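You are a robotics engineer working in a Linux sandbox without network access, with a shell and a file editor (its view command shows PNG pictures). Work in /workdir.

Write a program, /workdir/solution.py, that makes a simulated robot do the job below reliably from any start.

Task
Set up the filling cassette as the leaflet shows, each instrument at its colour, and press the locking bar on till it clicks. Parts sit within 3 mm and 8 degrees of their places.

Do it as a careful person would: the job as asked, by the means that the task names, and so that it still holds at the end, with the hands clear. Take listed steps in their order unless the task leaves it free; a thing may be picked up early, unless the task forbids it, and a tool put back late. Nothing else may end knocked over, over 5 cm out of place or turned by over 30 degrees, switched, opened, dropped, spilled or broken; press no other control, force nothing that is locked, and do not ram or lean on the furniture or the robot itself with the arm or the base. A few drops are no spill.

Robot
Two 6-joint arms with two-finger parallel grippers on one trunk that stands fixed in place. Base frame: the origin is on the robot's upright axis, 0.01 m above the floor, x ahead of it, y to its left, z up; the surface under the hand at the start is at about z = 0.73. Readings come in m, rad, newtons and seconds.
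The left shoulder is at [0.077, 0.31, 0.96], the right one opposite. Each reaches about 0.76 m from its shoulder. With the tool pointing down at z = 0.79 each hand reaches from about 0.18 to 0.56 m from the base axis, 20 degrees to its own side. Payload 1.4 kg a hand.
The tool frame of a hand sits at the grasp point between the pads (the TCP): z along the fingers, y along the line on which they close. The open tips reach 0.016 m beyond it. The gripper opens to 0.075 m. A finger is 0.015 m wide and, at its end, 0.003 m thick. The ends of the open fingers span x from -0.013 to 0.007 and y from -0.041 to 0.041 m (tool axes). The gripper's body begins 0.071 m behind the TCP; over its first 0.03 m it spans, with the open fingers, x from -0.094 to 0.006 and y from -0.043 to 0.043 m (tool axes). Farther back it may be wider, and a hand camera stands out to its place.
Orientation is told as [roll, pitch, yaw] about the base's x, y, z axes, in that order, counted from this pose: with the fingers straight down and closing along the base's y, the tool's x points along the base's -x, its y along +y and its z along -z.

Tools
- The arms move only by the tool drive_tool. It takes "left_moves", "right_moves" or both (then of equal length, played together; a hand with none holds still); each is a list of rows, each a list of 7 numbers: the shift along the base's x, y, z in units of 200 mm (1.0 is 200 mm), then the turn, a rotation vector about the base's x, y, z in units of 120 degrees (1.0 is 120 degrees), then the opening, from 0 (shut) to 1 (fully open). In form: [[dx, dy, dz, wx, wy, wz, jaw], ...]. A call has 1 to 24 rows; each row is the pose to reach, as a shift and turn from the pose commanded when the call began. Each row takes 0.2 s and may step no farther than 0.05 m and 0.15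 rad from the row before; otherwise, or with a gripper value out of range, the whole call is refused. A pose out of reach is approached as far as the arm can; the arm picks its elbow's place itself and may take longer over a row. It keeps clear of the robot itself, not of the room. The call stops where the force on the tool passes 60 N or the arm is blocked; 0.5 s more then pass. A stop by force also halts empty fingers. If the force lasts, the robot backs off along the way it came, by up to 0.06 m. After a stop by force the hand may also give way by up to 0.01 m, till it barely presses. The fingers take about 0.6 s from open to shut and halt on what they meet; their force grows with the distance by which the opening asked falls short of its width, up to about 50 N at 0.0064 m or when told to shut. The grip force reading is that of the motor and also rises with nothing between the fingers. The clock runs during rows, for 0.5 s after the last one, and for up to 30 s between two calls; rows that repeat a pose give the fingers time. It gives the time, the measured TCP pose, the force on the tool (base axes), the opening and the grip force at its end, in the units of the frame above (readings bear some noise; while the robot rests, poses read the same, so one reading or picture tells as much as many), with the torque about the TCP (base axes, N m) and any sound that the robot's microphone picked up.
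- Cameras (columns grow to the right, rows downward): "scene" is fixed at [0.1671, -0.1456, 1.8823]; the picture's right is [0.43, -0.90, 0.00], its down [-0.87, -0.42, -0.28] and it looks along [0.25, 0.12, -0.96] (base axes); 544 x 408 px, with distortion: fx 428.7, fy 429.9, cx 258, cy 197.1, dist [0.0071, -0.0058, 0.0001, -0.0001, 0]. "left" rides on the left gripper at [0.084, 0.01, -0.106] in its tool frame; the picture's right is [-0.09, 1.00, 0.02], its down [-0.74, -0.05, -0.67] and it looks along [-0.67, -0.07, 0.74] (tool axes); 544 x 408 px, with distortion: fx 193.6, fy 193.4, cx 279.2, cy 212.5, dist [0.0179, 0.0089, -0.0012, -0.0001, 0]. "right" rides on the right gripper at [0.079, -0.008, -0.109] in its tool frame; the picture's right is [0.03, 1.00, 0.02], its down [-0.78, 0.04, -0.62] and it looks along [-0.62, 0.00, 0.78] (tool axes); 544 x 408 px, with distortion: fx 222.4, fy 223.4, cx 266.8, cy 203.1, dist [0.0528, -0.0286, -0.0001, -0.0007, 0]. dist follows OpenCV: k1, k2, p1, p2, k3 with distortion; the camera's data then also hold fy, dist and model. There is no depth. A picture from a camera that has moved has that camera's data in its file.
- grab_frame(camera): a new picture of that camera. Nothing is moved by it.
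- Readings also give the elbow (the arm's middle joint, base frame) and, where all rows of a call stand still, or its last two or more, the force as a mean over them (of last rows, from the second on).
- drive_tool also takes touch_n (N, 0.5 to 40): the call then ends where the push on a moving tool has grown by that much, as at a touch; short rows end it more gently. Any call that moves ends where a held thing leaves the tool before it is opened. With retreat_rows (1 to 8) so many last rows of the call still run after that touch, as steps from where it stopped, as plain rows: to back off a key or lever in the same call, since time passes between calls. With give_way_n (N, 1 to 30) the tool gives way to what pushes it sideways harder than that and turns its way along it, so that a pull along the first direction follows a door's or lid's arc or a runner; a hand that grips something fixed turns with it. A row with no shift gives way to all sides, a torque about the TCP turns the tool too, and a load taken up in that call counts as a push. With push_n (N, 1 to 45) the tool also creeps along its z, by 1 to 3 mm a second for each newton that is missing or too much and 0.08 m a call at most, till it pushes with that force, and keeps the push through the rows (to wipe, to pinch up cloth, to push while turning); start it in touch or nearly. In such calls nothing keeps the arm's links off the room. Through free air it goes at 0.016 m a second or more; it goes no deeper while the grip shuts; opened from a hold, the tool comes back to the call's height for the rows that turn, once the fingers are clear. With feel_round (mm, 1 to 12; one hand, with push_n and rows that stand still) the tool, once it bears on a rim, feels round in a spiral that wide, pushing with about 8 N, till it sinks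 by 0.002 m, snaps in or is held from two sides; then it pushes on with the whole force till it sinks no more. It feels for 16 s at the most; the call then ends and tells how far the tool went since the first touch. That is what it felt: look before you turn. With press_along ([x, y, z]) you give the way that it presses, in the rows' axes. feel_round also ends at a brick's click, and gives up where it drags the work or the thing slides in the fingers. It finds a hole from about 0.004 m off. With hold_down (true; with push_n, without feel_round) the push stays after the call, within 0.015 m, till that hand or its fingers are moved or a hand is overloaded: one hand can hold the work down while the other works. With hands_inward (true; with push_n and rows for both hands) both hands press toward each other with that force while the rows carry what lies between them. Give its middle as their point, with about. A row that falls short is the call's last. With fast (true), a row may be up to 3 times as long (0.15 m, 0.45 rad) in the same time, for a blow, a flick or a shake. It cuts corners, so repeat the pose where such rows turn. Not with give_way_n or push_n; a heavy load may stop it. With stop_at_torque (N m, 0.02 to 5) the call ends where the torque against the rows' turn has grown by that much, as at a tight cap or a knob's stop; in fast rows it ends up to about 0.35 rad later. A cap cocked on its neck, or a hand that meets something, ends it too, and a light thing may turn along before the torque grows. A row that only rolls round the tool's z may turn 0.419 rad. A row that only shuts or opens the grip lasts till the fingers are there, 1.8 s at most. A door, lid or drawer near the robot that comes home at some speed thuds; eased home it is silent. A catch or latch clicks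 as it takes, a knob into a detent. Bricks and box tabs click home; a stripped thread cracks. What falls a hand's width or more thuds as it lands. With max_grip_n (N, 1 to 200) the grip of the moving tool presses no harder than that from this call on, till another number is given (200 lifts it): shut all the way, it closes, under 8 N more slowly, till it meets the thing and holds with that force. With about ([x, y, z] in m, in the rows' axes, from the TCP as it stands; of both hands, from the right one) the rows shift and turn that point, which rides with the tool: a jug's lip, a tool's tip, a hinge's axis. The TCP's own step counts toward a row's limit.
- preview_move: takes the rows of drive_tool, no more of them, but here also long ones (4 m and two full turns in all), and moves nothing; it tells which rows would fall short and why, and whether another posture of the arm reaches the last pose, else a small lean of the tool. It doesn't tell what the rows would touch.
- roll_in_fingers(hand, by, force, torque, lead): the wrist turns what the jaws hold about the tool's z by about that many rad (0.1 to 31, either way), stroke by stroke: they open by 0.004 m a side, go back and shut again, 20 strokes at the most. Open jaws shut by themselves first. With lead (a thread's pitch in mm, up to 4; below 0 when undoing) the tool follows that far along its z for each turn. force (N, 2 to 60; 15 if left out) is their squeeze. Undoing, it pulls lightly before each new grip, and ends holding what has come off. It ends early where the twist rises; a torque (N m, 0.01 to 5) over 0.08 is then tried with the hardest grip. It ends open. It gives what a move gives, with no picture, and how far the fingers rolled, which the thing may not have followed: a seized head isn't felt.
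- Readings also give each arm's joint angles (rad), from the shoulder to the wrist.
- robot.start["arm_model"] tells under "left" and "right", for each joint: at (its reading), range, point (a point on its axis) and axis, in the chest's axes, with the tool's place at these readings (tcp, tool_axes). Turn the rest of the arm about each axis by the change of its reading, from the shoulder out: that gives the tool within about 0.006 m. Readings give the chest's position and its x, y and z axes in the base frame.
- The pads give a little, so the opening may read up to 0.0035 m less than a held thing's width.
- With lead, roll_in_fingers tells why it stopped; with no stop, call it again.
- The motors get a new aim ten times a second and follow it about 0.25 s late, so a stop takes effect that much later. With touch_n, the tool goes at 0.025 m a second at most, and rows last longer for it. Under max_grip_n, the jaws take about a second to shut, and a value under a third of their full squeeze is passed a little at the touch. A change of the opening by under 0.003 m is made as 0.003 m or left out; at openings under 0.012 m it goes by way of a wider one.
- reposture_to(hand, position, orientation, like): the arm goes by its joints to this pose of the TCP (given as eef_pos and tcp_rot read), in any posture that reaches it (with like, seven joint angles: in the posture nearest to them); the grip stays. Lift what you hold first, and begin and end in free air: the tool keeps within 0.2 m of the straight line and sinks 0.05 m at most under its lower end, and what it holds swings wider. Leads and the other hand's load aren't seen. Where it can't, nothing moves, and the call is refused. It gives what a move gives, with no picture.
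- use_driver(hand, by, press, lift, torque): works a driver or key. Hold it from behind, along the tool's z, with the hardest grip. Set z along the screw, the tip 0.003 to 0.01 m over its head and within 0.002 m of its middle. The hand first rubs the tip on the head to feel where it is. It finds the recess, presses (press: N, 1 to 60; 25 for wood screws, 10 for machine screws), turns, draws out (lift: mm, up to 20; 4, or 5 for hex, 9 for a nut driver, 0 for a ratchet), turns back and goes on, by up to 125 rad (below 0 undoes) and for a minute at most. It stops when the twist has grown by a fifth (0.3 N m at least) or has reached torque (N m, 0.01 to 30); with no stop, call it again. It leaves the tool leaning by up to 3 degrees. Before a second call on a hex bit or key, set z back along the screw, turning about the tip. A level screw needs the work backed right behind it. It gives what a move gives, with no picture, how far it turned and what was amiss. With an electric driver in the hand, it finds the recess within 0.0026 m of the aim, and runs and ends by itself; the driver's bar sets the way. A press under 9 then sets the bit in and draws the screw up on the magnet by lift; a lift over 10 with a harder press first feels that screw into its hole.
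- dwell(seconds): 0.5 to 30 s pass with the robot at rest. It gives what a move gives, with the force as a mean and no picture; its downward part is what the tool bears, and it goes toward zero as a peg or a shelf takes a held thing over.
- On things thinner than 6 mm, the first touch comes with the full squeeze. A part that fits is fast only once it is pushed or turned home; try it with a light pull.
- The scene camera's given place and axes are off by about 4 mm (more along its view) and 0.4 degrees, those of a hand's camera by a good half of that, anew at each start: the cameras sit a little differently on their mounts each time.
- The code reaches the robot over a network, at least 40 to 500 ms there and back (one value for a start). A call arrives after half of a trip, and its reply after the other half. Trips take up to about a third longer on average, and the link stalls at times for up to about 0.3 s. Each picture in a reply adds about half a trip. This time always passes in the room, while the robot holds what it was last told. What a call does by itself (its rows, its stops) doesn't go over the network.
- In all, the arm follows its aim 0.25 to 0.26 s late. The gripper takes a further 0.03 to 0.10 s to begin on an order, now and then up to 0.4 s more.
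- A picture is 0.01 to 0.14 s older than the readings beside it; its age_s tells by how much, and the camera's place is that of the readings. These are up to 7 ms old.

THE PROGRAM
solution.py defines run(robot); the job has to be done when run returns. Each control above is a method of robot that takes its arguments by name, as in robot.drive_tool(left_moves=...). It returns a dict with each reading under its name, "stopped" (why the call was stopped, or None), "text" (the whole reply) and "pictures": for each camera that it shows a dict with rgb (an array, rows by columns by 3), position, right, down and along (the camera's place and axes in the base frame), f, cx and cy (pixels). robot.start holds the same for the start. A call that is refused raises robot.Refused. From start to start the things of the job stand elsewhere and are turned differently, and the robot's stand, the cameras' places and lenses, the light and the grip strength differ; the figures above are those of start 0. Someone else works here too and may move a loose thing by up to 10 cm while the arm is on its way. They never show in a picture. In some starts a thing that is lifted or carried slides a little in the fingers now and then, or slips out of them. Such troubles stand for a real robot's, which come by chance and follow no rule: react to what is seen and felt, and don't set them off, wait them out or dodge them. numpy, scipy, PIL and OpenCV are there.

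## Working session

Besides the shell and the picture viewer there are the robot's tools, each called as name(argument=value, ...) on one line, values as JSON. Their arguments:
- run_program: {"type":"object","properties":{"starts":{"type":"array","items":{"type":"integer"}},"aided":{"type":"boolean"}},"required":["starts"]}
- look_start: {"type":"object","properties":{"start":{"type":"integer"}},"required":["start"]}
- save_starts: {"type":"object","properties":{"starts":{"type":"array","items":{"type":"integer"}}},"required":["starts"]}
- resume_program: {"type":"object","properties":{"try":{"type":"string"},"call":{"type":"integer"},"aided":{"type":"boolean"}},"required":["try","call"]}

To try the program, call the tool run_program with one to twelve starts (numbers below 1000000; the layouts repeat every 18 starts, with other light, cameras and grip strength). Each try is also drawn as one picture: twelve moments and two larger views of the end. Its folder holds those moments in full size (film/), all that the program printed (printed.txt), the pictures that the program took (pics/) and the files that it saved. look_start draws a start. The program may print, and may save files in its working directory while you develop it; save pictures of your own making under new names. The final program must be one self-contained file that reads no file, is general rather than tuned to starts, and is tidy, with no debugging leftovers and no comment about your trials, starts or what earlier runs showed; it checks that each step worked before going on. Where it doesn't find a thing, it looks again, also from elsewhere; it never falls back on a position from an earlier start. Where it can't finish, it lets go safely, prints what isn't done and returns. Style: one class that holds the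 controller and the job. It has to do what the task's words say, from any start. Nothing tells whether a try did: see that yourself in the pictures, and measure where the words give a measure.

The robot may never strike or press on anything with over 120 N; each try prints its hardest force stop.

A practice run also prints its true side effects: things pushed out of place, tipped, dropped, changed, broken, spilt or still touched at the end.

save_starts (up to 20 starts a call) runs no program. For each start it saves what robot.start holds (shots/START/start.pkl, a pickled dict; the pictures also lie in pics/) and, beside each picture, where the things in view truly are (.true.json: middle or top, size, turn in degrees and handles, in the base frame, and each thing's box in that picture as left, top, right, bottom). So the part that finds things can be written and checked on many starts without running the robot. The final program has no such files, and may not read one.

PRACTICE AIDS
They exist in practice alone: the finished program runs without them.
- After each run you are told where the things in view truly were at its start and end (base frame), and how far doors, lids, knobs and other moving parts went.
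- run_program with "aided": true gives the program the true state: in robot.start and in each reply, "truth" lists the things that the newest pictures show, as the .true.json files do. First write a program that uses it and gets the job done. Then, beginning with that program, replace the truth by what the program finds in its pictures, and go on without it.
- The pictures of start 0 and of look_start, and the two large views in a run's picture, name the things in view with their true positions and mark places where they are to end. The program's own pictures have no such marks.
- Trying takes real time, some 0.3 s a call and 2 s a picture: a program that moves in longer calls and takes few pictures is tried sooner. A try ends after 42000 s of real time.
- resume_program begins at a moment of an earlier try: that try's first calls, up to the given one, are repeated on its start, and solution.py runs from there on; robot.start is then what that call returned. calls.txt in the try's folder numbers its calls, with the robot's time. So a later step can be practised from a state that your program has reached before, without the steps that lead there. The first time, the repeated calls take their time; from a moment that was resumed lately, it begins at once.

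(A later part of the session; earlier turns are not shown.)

```bash
cd /workdir; python3 - <<'E'
import json
for i in range(18):
    seen={}
    for c in ['scene','left','right']:
        for t in json.load(open(f'shots/{i}/pics/000_{c}.true.json'))['things']:
            seen[(t['name'],tuple(t['centre']))]=t
    l=[t for t in seen.values() if 0.14<t['size'][1]<0.18 and t['size'][0]<0.03]
    l.sort(key=lambda t:t['centre'][1])
    print(i,' '.join(f"{t['name'].split()[0]}:{t['yaw']:.0f}/{t['tilt']}" for t in l))
E
python3 -c "
import cv2,numpy as np
im=cv2.imread('shots/3/pics/000_scene.png')
cv2.imwrite('v/a.png',cv2.resize(im[0:290,190:480],None,fx=5,fy=5,interpolation=cv2.INTER_CUBIC))"
```

```text
0 yellow:-84/6 purple:-84/6 red:-84/5 black:-84/6 blue:-84/6 orange:-84/5 white:-84/6 green:-84/6
1 yellow:-79/6 purple:-79/6 red:-79/6 black:-79/6 blue:-79/6 orange:-79/6 white:-79/6 green:-79/6
2 yellow:-103/6 purple:-103/6 red:-103/6 black:-103/6 blue:-103/6 orange:-103/6 white:-103/6 green:-103/6
3 yellow:-84/6 purple:-84/6 red:-84/6 black:-84/6 blue:-84/6 orange:-84/6 white:-84/6 green:-84/6
4 yellow:-98/6 black:82/6 red:-98/6 purple:82/6 blue:-98/6 orange:-98/6 white:-98/6 green:-98/6
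5 yellow:-89/6 blue:-89/6 red:-89/6 black:-89/6 purple:-89/6 orange:-89/6 white:-89/6 green:-89/6
6 yellow:-92/6 white:88/6 red:-92/6 black:-92/6 blue:-92/6 orange:-92/6 purple:88/6 green:-92/6
7 yellow:-85/6 orange:-85/5 red:-85/5 black:-85/6 blue:-85/6 purple:-85/6 white:-85/6 green:-85/5
8 yellow:-79/6 purple:-79/6 red:-79/5 black:-79/6 blue:-79/6 orange:-79/5 white:-79/6 green:-79/6
9 yellow:-87/6 purple:-87/6 red:-87/6 black:-87/6 blue:-87/6 green:-87/6 white:-87/6 orange:-87/6
10 yellow:-87/6 purple:-87/6 red:-87/6 black:-87/6 blue:-87/6 orange:-87/6 white:-87/6 green:-87/6
11 yellow:-76/6 purple:-76/6 red:-76/6 black:-76/6 blue:-76/6 orange:-76/6 white:-76/6 green:-76/6
12 yellow:-95/6 purple:-95/6 red:-95/6 black:-95/6 blue:-95/6 orange:-95/6 white:-95/6 green:-95/6
13 yellow:-89/6 purple:-89/6 red:-89/6 black:-89/6 blue:-89/6 orange:-89/6 white:-89/6 green:-89/6
14 yellow:-82/6 purple:-82/6 red:-82/6 white:-82/6 green:98/6 orange:-82/6 black:-82/6 blue:98/6
15 yellow:-96/6 purple:-96/6 red:-96/6 black:-96/6 blue:-96/6 orange:-96/6 white:-96/6 green:-96/6
16 yellow:-91/6 purple:-91/6 red:-91/6 black:-91/6 blue:-91/6 white:89/6 orange:89/6 green:-91/6
17 yellow:-95/6 white:85/6 red:-95/5 black:-95/6 blue:-95/6 orange:-95/5 purple:85/6 green:-95/6
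```

View /workdir/v/a.png

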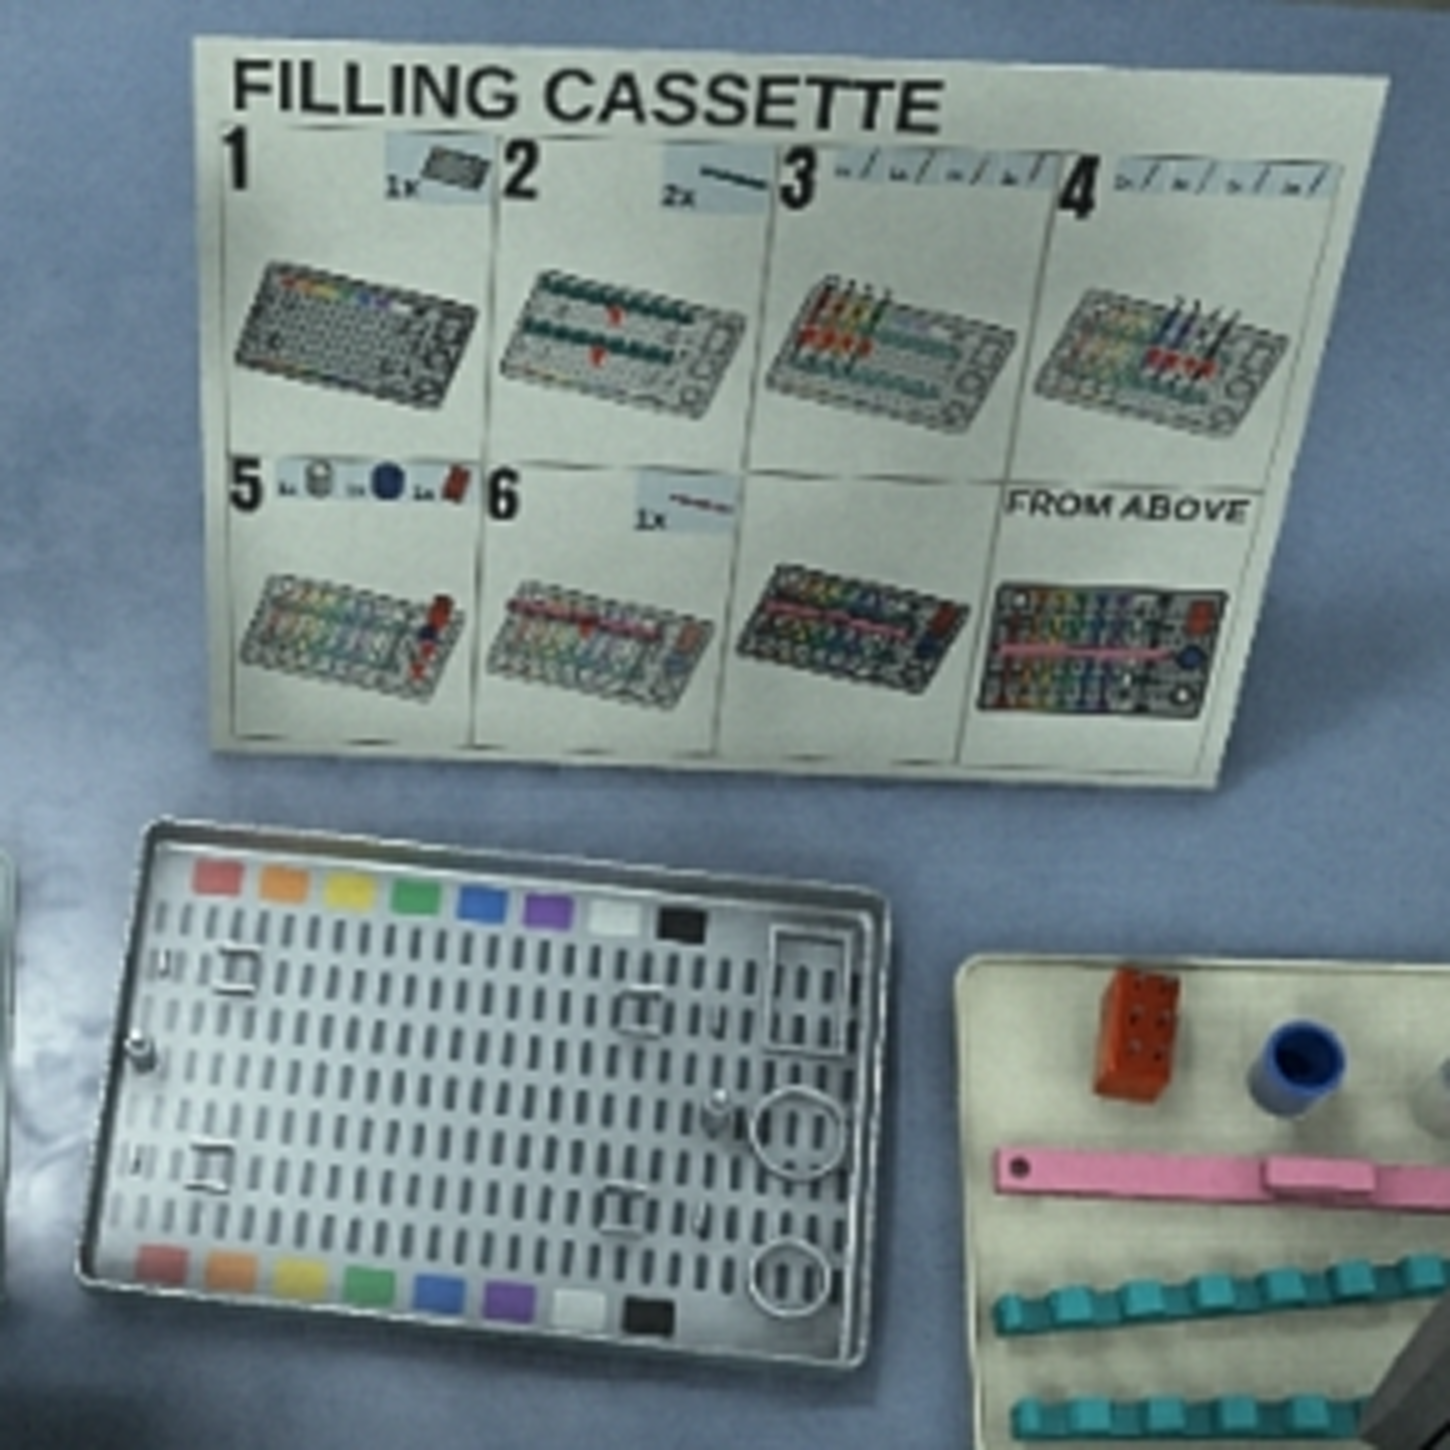

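```bash
cd /workdir; cat > cam.py <<'E'
import numpy as np, cv2, pickle, json
def Kof(p): return np.array([[p['f'],0,p['cx']],[0,p.get('fy',p['f']),p['cy']],[0,0,1.]])
def Rof(p):
    R=np.array([p['right'],p['down'],p['along']],float).T
    u,_,v=np.linalg.svd(R); return u@v
def ray(p,uv):
    n=cv2.undistortPoints(np.array(uv,float).reshape(-1,1,2),Kof(p),np.array(p['dist'],float)).reshape(-1,2)
    return np.c_[n,np.ones(len(n))]@Rof(p).T
def back(p,uv,z):
    d=ray(p,uv); o=np.array(p['position']); return o+d*((z-o[2])/d[:,2])[:,None]
def truth(i):
    seen={}
    for c in ['scene','left','right']:
        for t in json.load(open(f'shots/{i}/pics/000_{c}.true.json'))['things']:
            seen[(t['name'],tuple(t['centre']))]=t
    return list(seen.values())
def start(i): return pickle.load(open(f'shots/{i}/start.pkl','rb'))
E
python3 -c "
from cam import *
p=start(3)['pictures']['scene']
print(back(p,[[190+212/5,750/5],[190+1218/5,788/5]],0.733))
for z in [0.9,0.95,1.0]: print(back(p,[[190+195/5,38/5],[190+1390/5,77/5]],z))
"
cat > solution.py <<'E'
import numpy as np, pickle, os, sys, time
from scipy.spatial.transform import Rotation as Rot
R0=np.diag([-1.,1,-1])
def ori(r,p,y): return Rot.from_euler('xyz',[r,p,y]).as_matrix()@R0
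class X:
    def __init__(s,robot):
        s.r=robot; s.log=[]
        s.cmd={h:[np.array(robot.start[h+'_eef_pos']),ori(*robot.start[h+'_tcp_rot']),1.0] for h in('left','right')}
    def go(s,h,p,R,jaw=None,**k):
        p0,Ra,j0=s.cmd[h]; jaw=j0 if jaw is None else jaw
        d=np.array(p)-p0; w=Rot.from_matrix(R@Ra.T).as_rotvec()
        n=int(max(1,np.ceil(np.linalg.norm(d)/0.04),np.ceil(np.linalg.norm(w)/0.14)))
        rows=[[*(d*i/n/0.2),*(w*i/n/np.radians(120)),jaw] for i in range(1,n+1)]
        rep=s.r.drive_tool(**{h+'_moves':[[float(x) for x in r] for r in rows]},**k)
        s.cmd[h]=[np.array(p),R,jaw]
        print('go',h,np.round(p,4),Rot.from_matrix(R@R0).as_euler('xyz').round(3),'->',rep[h+'_eef_pos'],rep[h+'_tcp_rot'],rep['stopped'],list(rep['pictures']))
        s.log.append(rep); return rep
    def pic(s,c):
        rep=s.r.grab_frame(camera=c); s.log.append(rep); return rep
def run(robot):
    print(os.getcwd(),sys.version)
    x=X(robot)
    print(robot.start.get('truth'))
    D=np.radians
    r=x.go('left',[0.30,0.22,0.90],ori(0,0,0)); print(r['text']); print(r.keys())
    r=x.pic('left'); print(r['text']); print(r.keys())
    for p,o in [([0.42,0.20,0.84],(0,0,0)),([0.50,0.15,0.80],(0,0,0)),([0.50,0.26,0.80],(0,0,0)),([0.36,0.15,0.80],(0,0,0)),([0.36,0.26,0.80],(0,0,0))]:
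        x.go('left',p,ori(*D(o))); x.pic('left')
    x.go('left',[0.25,0.45,0.95],ori(0,0,0))
    x.pic('scene')
    for p,o in [([0.42,-0.44,0.87],(0,0,0)),([0.45,-0.12,0.87],(0,0,0)),([0.45,-0.05,0.81],(0,0,0)),([0.45,-0.2,0.81],(0,0,0)),
                ([0.47,-0.27,0.88],(0,-50,0)),([0.47,-0.17,0.88],(0,-50,0)),([0.47,-0.07,0.88],(0,-50,0)),
                ([0.52,-0.07,1.0],(0,-60,0)),([0.52,-0.25,1.0],(0,-60,0))]:
        r=x.go('right',p,ori(*D(o))); x.pic('right')
    print(r['text'])
    pickle.dump(x.log,open('log.pkl','wb'))
E
```

```text
[[ 0.54286688  0.00361     0.733     ]
 [ 0.56642154 -0.41890765  0.733     ]]
[[ 0.77207416  0.02820498  0.9       ]
 [ 0.79941442 -0.4419468   0.9       ]]
[[ 0.7305333   0.01981332  0.95      ]
 [ 0.75636221 -0.42434885  0.95      ]]
[[ 0.68899244  0.01142167  1.        ]
 [ 0.71331001 -0.40675091  1.        ]]
```

```bash
cd /workdir; python3 - <<'E'
s=open('solution.py').read()
s=s.replace("([0.47,-0.27,0.88],(0,-50,0)),([0.47,-0.17,0.88],(0,-50,0)),([0.47,-0.07,0.88],(0,-50,0)),","([0.50,-0.30,0.89],(0,-30,0)),([0.59,-0.36,0.875],(0,-50,0)),([0.585,-0.25,0.875],(0,-50,0)),([0.58,-0.11,0.875],(0,-50,0)),")
s=s.replace("([0.52,-0.07,1.0],(0,-60,0)),([0.52,-0.25,1.0],(0,-60,0))","([0.645,-0.11,1.0],(0,-50,0)),([0.655,-0.30,1.0],(0,-50,0))")
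s=s.replace("[0.50,0.15,0.80]","[0.48,0.15,0.81]").replace("[0.50,0.26,0.80]","[0.48,0.26,0.81]").replace(",0.80]",",0.81]")
open('solution.py','w').write(s)
E
```

```text
(no output)
```

run_program(starts=[3], aided=true)

```text
start 3: the program ran to its end; ended at 30 s after 34 calls; force stops 0; side effects: none; picture: runs/003_start3/film.png
truly, at the start (base frame, m): filling cassette middle [0.394, -0.124, 0.752], turned -91.0 degrees; silicone rail middle [0.289, -0.443, 0.75], turned 96.0 degrees; silicone rail middle [0.339, -0.434, 0.75], turned 101.0 degrees; red mirror middle [0.373, 0.153, 0.755], turned -84.0 degrees; orange explorer middle [0.363, 0.245, 0.755], turned -84.0 degrees; yellow pocket probe middle [0.38, 0.094, 0.755], turned -84.0 degrees; green excavator middle [0.357, 0.305, 0.755], turned -84.0 degrees; blue plugger middle [0.367, 0.215, 0.755], turned -84.0 degrees; purple burnisher middle [0.377, 0.124, 0.755], turned -84.0 degrees; white liner applicator middle [0.36, 0.275, 0.755], turned -84.0 degrees; black composite paddle middle [0.37, 0.184, 0.755], turned -84.0 degrees; red bur stand middle [0.438, -0.378, 0.76], turned 85.0 degrees; liner cup middle [0.429, -0.441, 0.754], turned 169.0 degrees; pellet holder middle [0.423, -0.504, 0.758], turned -104.0 degrees; locking bar middle [0.385, -0.448, 0.75], turned 92.0 degrees; cream fittings tray middle [0.371, -0.445, 0.739], turned -86.0 degrees
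truly, at the end (base frame, m): filling cassette middle [0.394, -0.124, 0.752], turned -91.0 degrees; silicone rail middle [0.289, -0.443, 0.75], turned 96.0 degrees; silicone rail middle [0.339, -0.434, 0.75], turned 101.0 degrees; red mirror middle [0.373, 0.153, 0.755], turned -84.0 degrees; orange explorer middle [0.363, 0.245, 0.755], turned -84.0 degrees; yellow pocket probe middle [0.38, 0.094, 0.755], turned -84.0 degrees; green excavator middle [0.357, 0.305, 0.755], turned -84.0 degrees; blue plugger middle [0.367, 0.215, 0.755], turned -84.0 degrees; purple burnisher middle [0.377, 0.124, 0.755], turned -84.0 degrees; white liner applicator middle [0.36, 0.275, 0.755], turned -84.0 degrees; black composite paddle middle [0.37, 0.184, 0.755], turned -84.0 degrees; pellet holder middle [0.423, -0.504, 0.758], turned -104.0 degrees; locking bar middle [0.385, -0.448, 0.75], turned 92.0 degrees; cassette leaflet middle [0.644, -0.2, 0.866], turned -87.0 degrees; grey drying tray middle [0.368, 0.199, 0.747], turned -84.0 degrees; cream fittings tray middle [0.371, -0.445, 0.739], turned -86.0 degrees
'pictures'])
taken
dict_keys(['stopped', 'text', 'taken', 'truth', 'pictures'])
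go left [0.42 0.2  0.84] [0. 0. 0.] -> [0.4208, 0.1997, 0.8406] [-0.003, -0.007, 0.005] None []
go left [0.48 0.15 0.81] [0. 0. 0.] -> [0.4807, 0.1496, 0.8113] [-0.004, -0.004, -0.004] None []
go left [0.48 0.26 0.81] [0. 0. 0.] -> [0.4776, 0.2589, 0.8103] [0.002, 0.007, 0.003] None []
go left [0.36 0.15 0.81] [0. 0. 0.] -> [0.3593, 0.1492, 0.8082] [0.0, 0.007, -0.004] None []
go left [0.36 0.26 0.81] [0. 0. 0.] -> [0.3603, 0.2581, 0.8091] [0.0, 0.005, 0.003] None []
go left [0.25 0.45 0.95] [0. 0. 0.] -> [0.2485, 0.4503, 0.9498] [0.007, 0.004, 0.003] None []
go right [ 0.42 -0.44  0.87] [0. 0. 0.] -> [0.4194, -0.4432, 0.8709] [-0.003, -0.003, 0.002] None []
go right [ 0.45 -0.12  0.87] [0. 0. 0.] -> [0.4502, -0.1192, 0.8707] [0.005, -0.005, 0.005] None []
go right [ 0.45 -0.05  0.81] [0. 0. 0.] -> [0.4485, -0.0504, 0.8122] [0.005, 0.0, 0.007] None []
go right [ 0.45 -0.2   0.81] [0. 0. 0.] -> [0.4467, -0.2003, 0.808] [0.002, 0.007, 0.0] None []
go right [ 0.5  -0.3   0.89] [ 0.    -0.524  0.   ] -> [0.4982, -0.3015, 0.8863] [0.0, -0.513, -0.007] None []
go right [ 0.59  -0.36   0.875] [ 0.    -0.873  0.   ] -> [0.5897, -0.3595, 0.8744] [0.002, -0.871, -0.007] None []
go right [ 0.585 -0.25   0.875] [ 0.    -0.873  0.   ] -> [0.5838, -0.2494, 0.8746] [0.0, -0.87, 0.005] None []
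go right [ 0.58  -0.11   0.875] [ 0.    -0.873  0.   ] -> [0.5787, -0.1092, 0.8783] [0.005, -0.88, 0.002] None []
go right [ 0.645 -0.11   1.   ] [ 0.    -0.873  0.   ] -> [0.6446, -0.11, 0.9997] [0.004, -0.876, -0.007] None []
go right [ 0.655 -0.3    1.   ] [ 0.    -0.873  0.   ] -> [0.6528, -0.2995, 0.9969] [0.002, -0.866, -0.005] None []
clock: 29.9
left_eef_pos: [0.2487, 0.4504, 0.95]
left_tcp_rot: [0.007, 0.004, 0.003]
left_contact_force: [-0.2, -1.2, -2.5]
left_torque: [0.01, -0.02, 0.05]
left_finger_gap: 0.075
left_grip_force: 0.0
left_joint angles: [-0.569, 0.026, 0.0, 1.92, 1.196, 1.58, -0.565]
left_elbow: [0.0831, 0.315, 1.2241]
right_eef_pos: [0.6528, -0.2995, 0.9969]
right_tcp_rot: [0.002, -0.866, -0.005]
right_contact_force: [9.2, -0.7, 2.7]
right_torque: [-0.01, 0.05, -0.03]
right_finger_gap: 0.075
right_grip_force: 0.1
right_joint angles: [0.002, 0.686, 0.0, 1.038, 0.552, 1.574, 0.003]
right_elbow: [0.2471, -0.2999, 1.1641]
right joints allow a turn about the tool's z of: [2.094, -2.094]
chest position: [0.0001, 0.0, 0.9601]
chest axes: [[1.0, 0.0, 0.0], [0.0, 1.0, 0.0], [0.0, 0.0, 1.0]]
```

```bash
cd /workdir; ls -R runs/003_start3 | head -80; head -c 6000 runs/003_start3/printed.txt | cut -c1-700; cat runs/003_start3/calls.txt | head -8 | cut -c1-200
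```

```text
runs/003_start3:
calls.txt
film
film.png
log.pkl
pics
printed.txt
solution.py

runs/003_start3/film:
00_0s.png
01_6s.png
02_6s.png
03_12s.png
04_12s.png
05_12s.png
06_18s.png
07_18s.png
08_23s.png
09_30s.png
10_30s.png
11_30s.png

runs/003_start3/pics:
000_left.json
000_left.png
000_right.json
000_right.png
000_scene.json
000_scene.png
002_left.json
002_left.png
004_left.json
004_left.png
006_left.json
006_left.png
009_left.json
009_left.png
011_left.json
011_left.png
013_left.json
013_left.png
016_scene.json
016_scene.png
018_right.json
018_right.png
020_right.json
020_right.png
023_right.json
023_right.png
025_right.json
025_right.png
027_right.json
027_right.png
029_right.json
029_right.png
032_right.json
032_right.png
034_right.json
034_right.png
036_right.json
036_right.png
039_right.json
039_right.png
/workdir/runs/003_start3 3.13.15 (main, Aug  5 2026, 12:25:43) [GCC 15.3.0]
[{'name': 'filling cassette', 'centre': [0.394, -0.124, 0.752], 'size': [0.305, 0.2, 0.037], 'yaw': -91.0, 'tilt': 0, 'foot_top_z': [0.733, 0.771]}, {'name': 'silicone rail', 'centre': [0.289, -0.443, 0.75], 'size': [0.219, 0.013, 0.021], 'yaw': 96.0, 'tilt': 0, 'foot_top_z': [0.74, 0.761]}, {'name': 'silicone rail', 'centre': [0.339, -0.434, 0.75], 'size': [0.219, 0.013, 0.021], 'yaw': 101.0, 'tilt': 0, 'foot_top_z': [0.74, 0.761]}, {'name': 'red mirror', 'centre': [0.373, 0.153, 0.755], 'size': [0.021, 0.174, 0.011], 'yaw': -84.0, 'tilt': 6, 'foot_top_z': [0.749, 0.762]}, {'name': 'orange explorer', 'centre': [0.363, 0.245, 0.755], 'size': [0.013, 0.175, 0.011], 'yaw': -84.0, 'tilt': 6, 'f
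go left [0.3  0.22 0.9 ] [0. 0. 0.] -> [0.2991, 0.2198, 0.9009] [-0.002, 0.003, 0.003] None []
clock: 1.2
left_eef_pos: [0.2991, 0.2198, 0.9009]
left_tcp_rot: [-0.002, 0.003, 0.003]
left_contact_force: [4.7, -1.5, -0.1]
left_torque: [-0.01, 0.09, 0.03]
left_finger_gap: 0.075
left_grip_force: 0.1
left_joint angles: [0.274, 0.136, 0.0, 2.0, 1.009, 1.569, 0.278]
left_elbow: [0.1141, 0.285, 1.2218]
right_eef_pos: [0.332, -0.5199, 0.951]
right_tcp_rot: [-0.012, -0.005, -0.004]
right_contact_force: [-1.0, -0.3, -0.5]
right_torque: [0.04, 0.02, -0.01]
right_finger_gap: 0.075
right_grip_force: 0.1
right_joint angles: [-0.606, 0.431, 0.0, 1.414, 1.286, 1.578, -0.602]
right_elbow: [0.1671, -0.374, 1.2001]
left joints allow a turn about the tool's z of: [2.443, -1.745]
chest position: [0.0001, 0.0, 0.9601]
chest axes: [[1.0, 0.0, 0.0], [0.0, 1.0, 0.0], [0.0, 0.0, 1.0]]
dict_keys(['stopped', 'text', 'clock', 'left_eef_pos', 'left_tcp_rot', 'left_contact_force', 'left_torque', 'left_finger_gap', 'left_grip_force', 'left_joint angles', 'left_elbow', 'right_eef_pos', 'right_tcp_rot', 'right_contact_force', 'right_torque', 'right_finger_gap', 'right_grip_force', 'right_joint angles', 'right_elbow', "left joints allow a turn about the tool's z of", 'chest position', 'chest axes', 'truth', 'pictures'])
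taken
dict_keys(['stopped', 'text', 'taken', 'truth', 'pictures'])
go left [0.42 0.2  0.84] [0. 0. 0.] -> [0.4208, 0.1997, 0.8406] [-0.003, -0.007, 0.005] None []
go left [0.48 0.15 0.81] [0. 0. 0.] -> [0.4807, 0.1496, 0.8113] [-0.004, -0.004, -0.004] None []
go left [0.48 0.26 0.81] [0. 0. 0.] -> [0.4776, 0.2589, 0.8103] [0.002, 0.007, 0.003] None []
go left [0.36 0.15 0.81] [0. 0. 0.] -> [0.3593, 0.1492, 0.8082] [0.0, 0.007, -0.004] None []
go left [0.36 0.26 0.81] [0. 0. 0.] -> [0.3603, 0.2581, 0.8091] [0.0, 0.005, 0.003] None []
go left [0.25 0.45 0.95] [0. 0. 0.] -> [0.2485, 0.4503, 0.9498] [0.007, 0.004, 0.003] None []
go right [ 0.42 -0.44  0.87] [0. 0. 0.] -> [0.4194, -0.4432, 0.8709] [-0.003, -0.003, 0.002] None []
go right [ 0.45 -0.12  0.87] [0. 0. 0.] -> [0.4502, -0.1192, 0.8707] [0.005, -0.005, 0.005] None []
go right [ 0.45 -0.05  0.81] [0. 0. 0.] -> [0.4485, -0.0504, 0.8122] [0.005, 0.0, 0.007] None []
go right [ 0.45 -0.2   0.81] [0. 0. 0.] -> [0.4467, -0.2003, 0.808] [0.002, 0.007, 0.0] None []
go right [ 0.5  -0.3   0.89] [ 0.    -0.524  0.   ] -> [0.4982, -0.3015, 0.8863] [0.0, -0.513, -0.007] None []
go right [ 0.59  -0.36   0.875] [ 0.    -0.873  0.   ] -> [0.5897, -0.3595, 0.8744] [0.002, -0.871, -0.007] None []
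go right [ 0.585 -0.25   0.875] [ 0.    -0.873  0.   ] -> [0.5838, -0.2494, 0.8746] [0.0, -0.87, 0.005] None []
go right [ 0.58  -0.11   0.875] [ 0.    -0.873  0.   ] -> [0.5787, -0.1092, 0.8783] [0.005, -0.88, 0.002] None []
go right [ 0.645 -0.11   1.   ] [ 0.    -0.873  0.   ] -> [0.6446, -0.11, 0.9997] [0.004, -0.876, -0.007] None []
go right [ 0.655 -0.3    1.   ] [ 0.    -0.873  0.   ] -> [0.6528, -0.2995, 0.9969] [0.002, -0.866, -0.005] None []
clock: 29.9
left_eef_pos: [0.2487, 0.4504, 0.95]
left_tcp_rot: [0.007, 0.004, 0.003]
left_contact_force: [-0.2, -1.2, -2.5]
left_torque: [0.01, -0.02, 0.05]
left_finger_gap: 0.075
left_grip_force: 0.0
left_joint angles: [-0.569, 0.026, 0.0, 1.92, 1.196, 1.58, -0.565]
left_elbow: [0.0831, 0.315, 1.2241]
right_eef_pos: [0.6528, -0.2995, 0.9969]
right_tcp_rot: [0.002, -0.866, -0.005]
right_contact_force: [9.2, -0.7, 2.7]
right_torque: [-0.01, 0.05, -0.03]
right_finger_gap: 0.075
right_grip_force: 0.1
right_joint angles: [0.002, 0.686, 0.0, 1.038, 0.552, 
1 1.2 s drive_tool
2 1.4 s grab_frame
3 3.0 s drive_tool
4 3.1 s grab_frame
5 4.5 s drive_tool
6 4.7 s grab_frame
7 6.0 s drive_tool
8 6.2 s grab_frame
```

View /workdir/runs/003_start3/film.png

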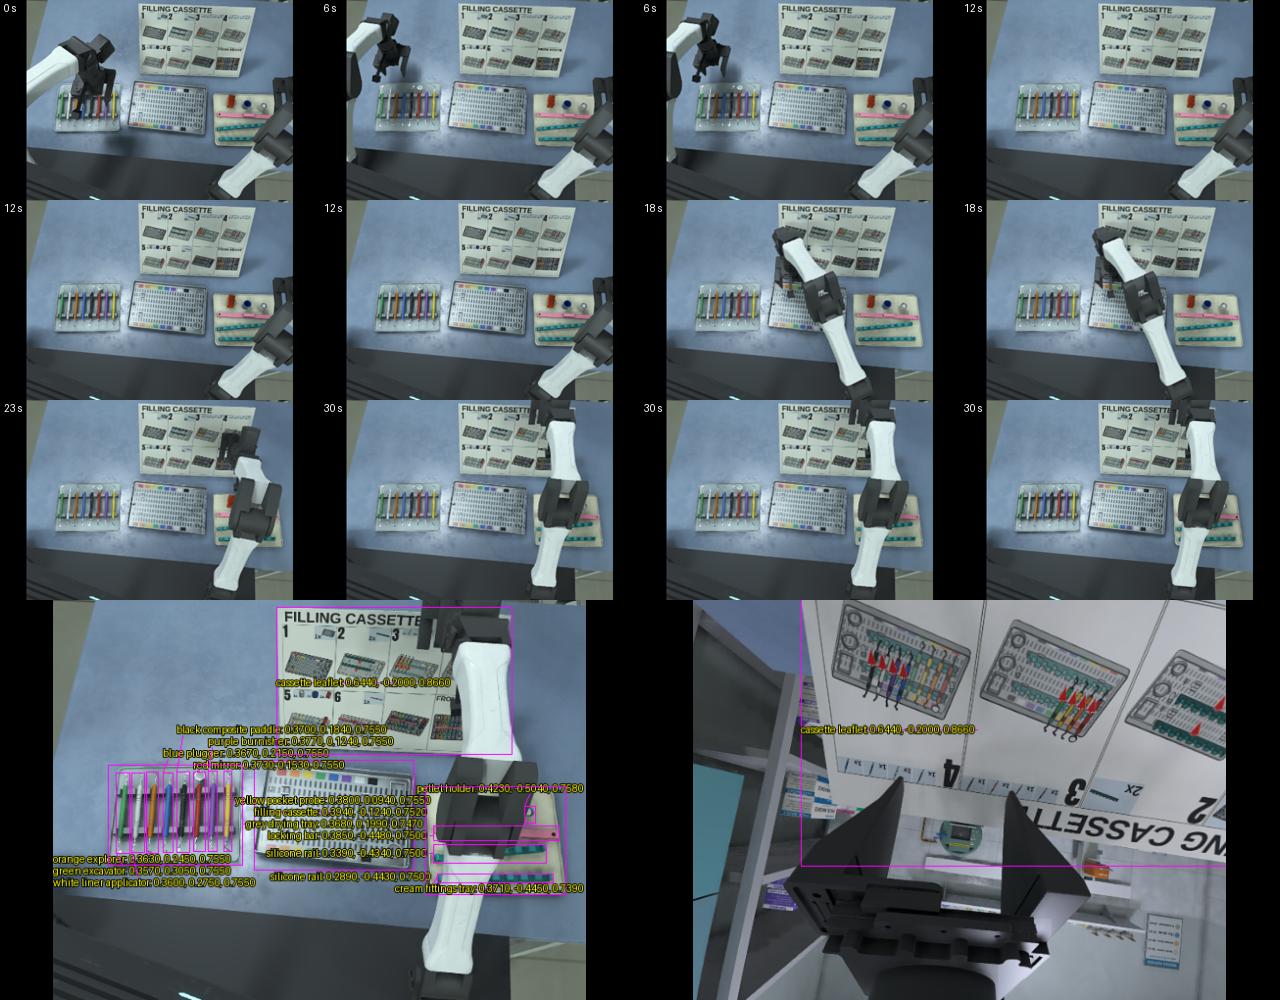

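```bash
cd /workdir; cat > z.py <<'E'
import sys,cv2,numpy as np
# z.py out scale rot file[:x0,y0,x1,y1] ... ("/" starts a new row)
out,sc,rot=sys.argv[1],float(sys.argv[2]),int(sys.argv[3])
rows=[[]]
for a in sys.argv[4:]:
    if a=='/': rows.append([]); continue
    f,*c=a.split(':'); im=cv2.imread(f)
    if c: x0,y0,x1,y1=map(int,c[0].split(',')); im=im[y0:y1,x0:x1]
    if rot: im=im[::-1,::-1]
    rows[-1].append(cv2.resize(im,None,fx=sc,fy=sc,interpolation=cv2.INTER_CUBIC if sc>1 else cv2.INTER_AREA))
def pad(i,h,w): return cv2.copyMakeBorder(i,0,h-i.shape[0],0,w-i.shape[1],cv2.BORDER_CONSTANT)
rs=[np.hstack([pad(i,max(j.shape[0] for j in r),i.shape[1]) for i in r]) for r in rows]
cv2.imwrite('v/'+out+'.png',np.vstack([pad(r,r.shape[0],max(j.shape[1] for j in rs)) for r in rs]))
E
P=runs/003_start3/pics; python3 z.py a 1 1 $P/029_right.png $P/032_right.png / $P/034_right.png $P/036_right.png; python3 z.py b 2.5 1 $P/006_left.png:0,0,544,290 / $P/009_left.png:0,0,544,200;  python3 z.py c 2.5 1 $P/023_right.png:0,0,544,250 / $P/025_right.png:0,0,544,250
```

```text
(no output)
```

View /workdir/v/a.png

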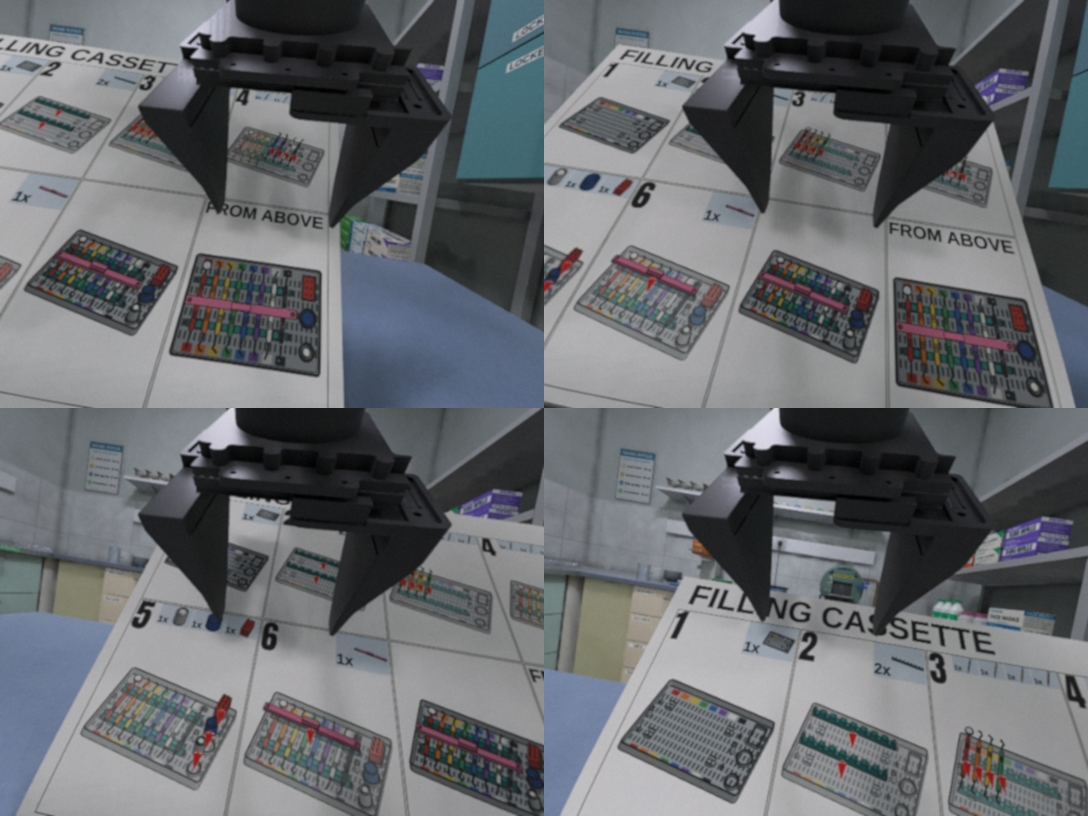

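View /workdir/v/b.png

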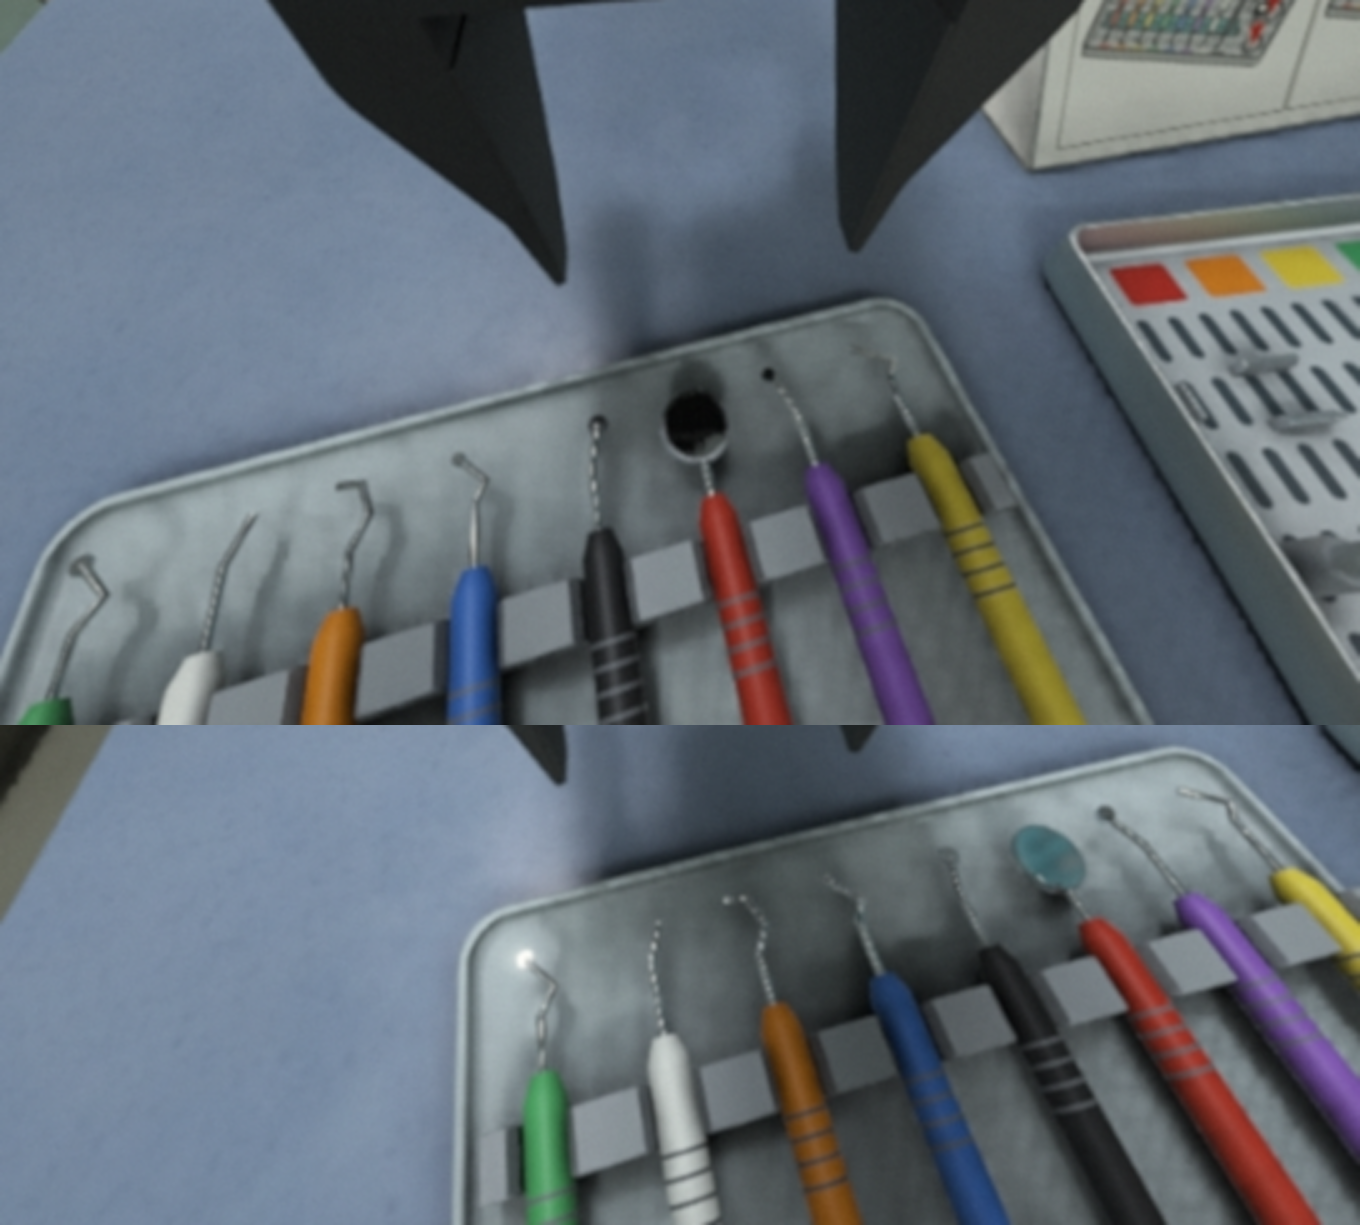

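View /workdir/v/c.png

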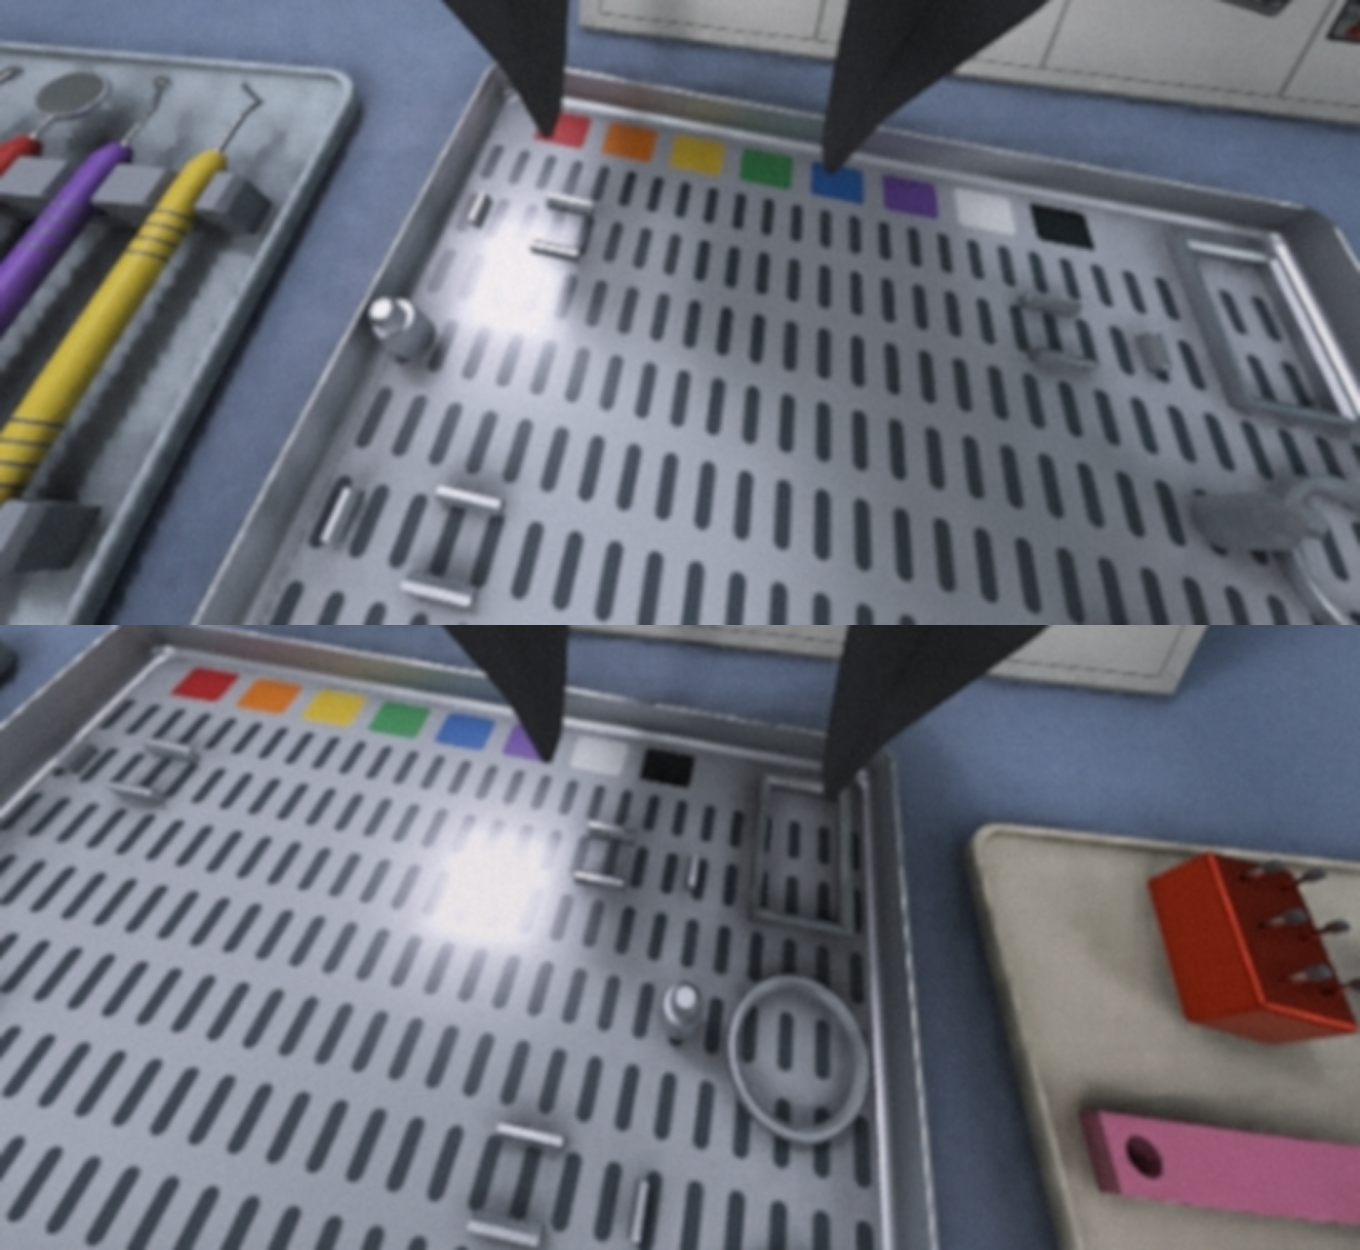

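```bash
cd /workdir; P=runs/003_start3/pics; python3 z.py a 5 1 $P/029_right.png:215,25,380,165 / $P/039_right.png:30,0,300,160; python3 z.py b 2.5 1 $P/011_left.png:0,50,544,280 / $P/013_left.png:0,50,544,280 / $P/018_right.png:0,0,544,200
```

```text
(no output)
```

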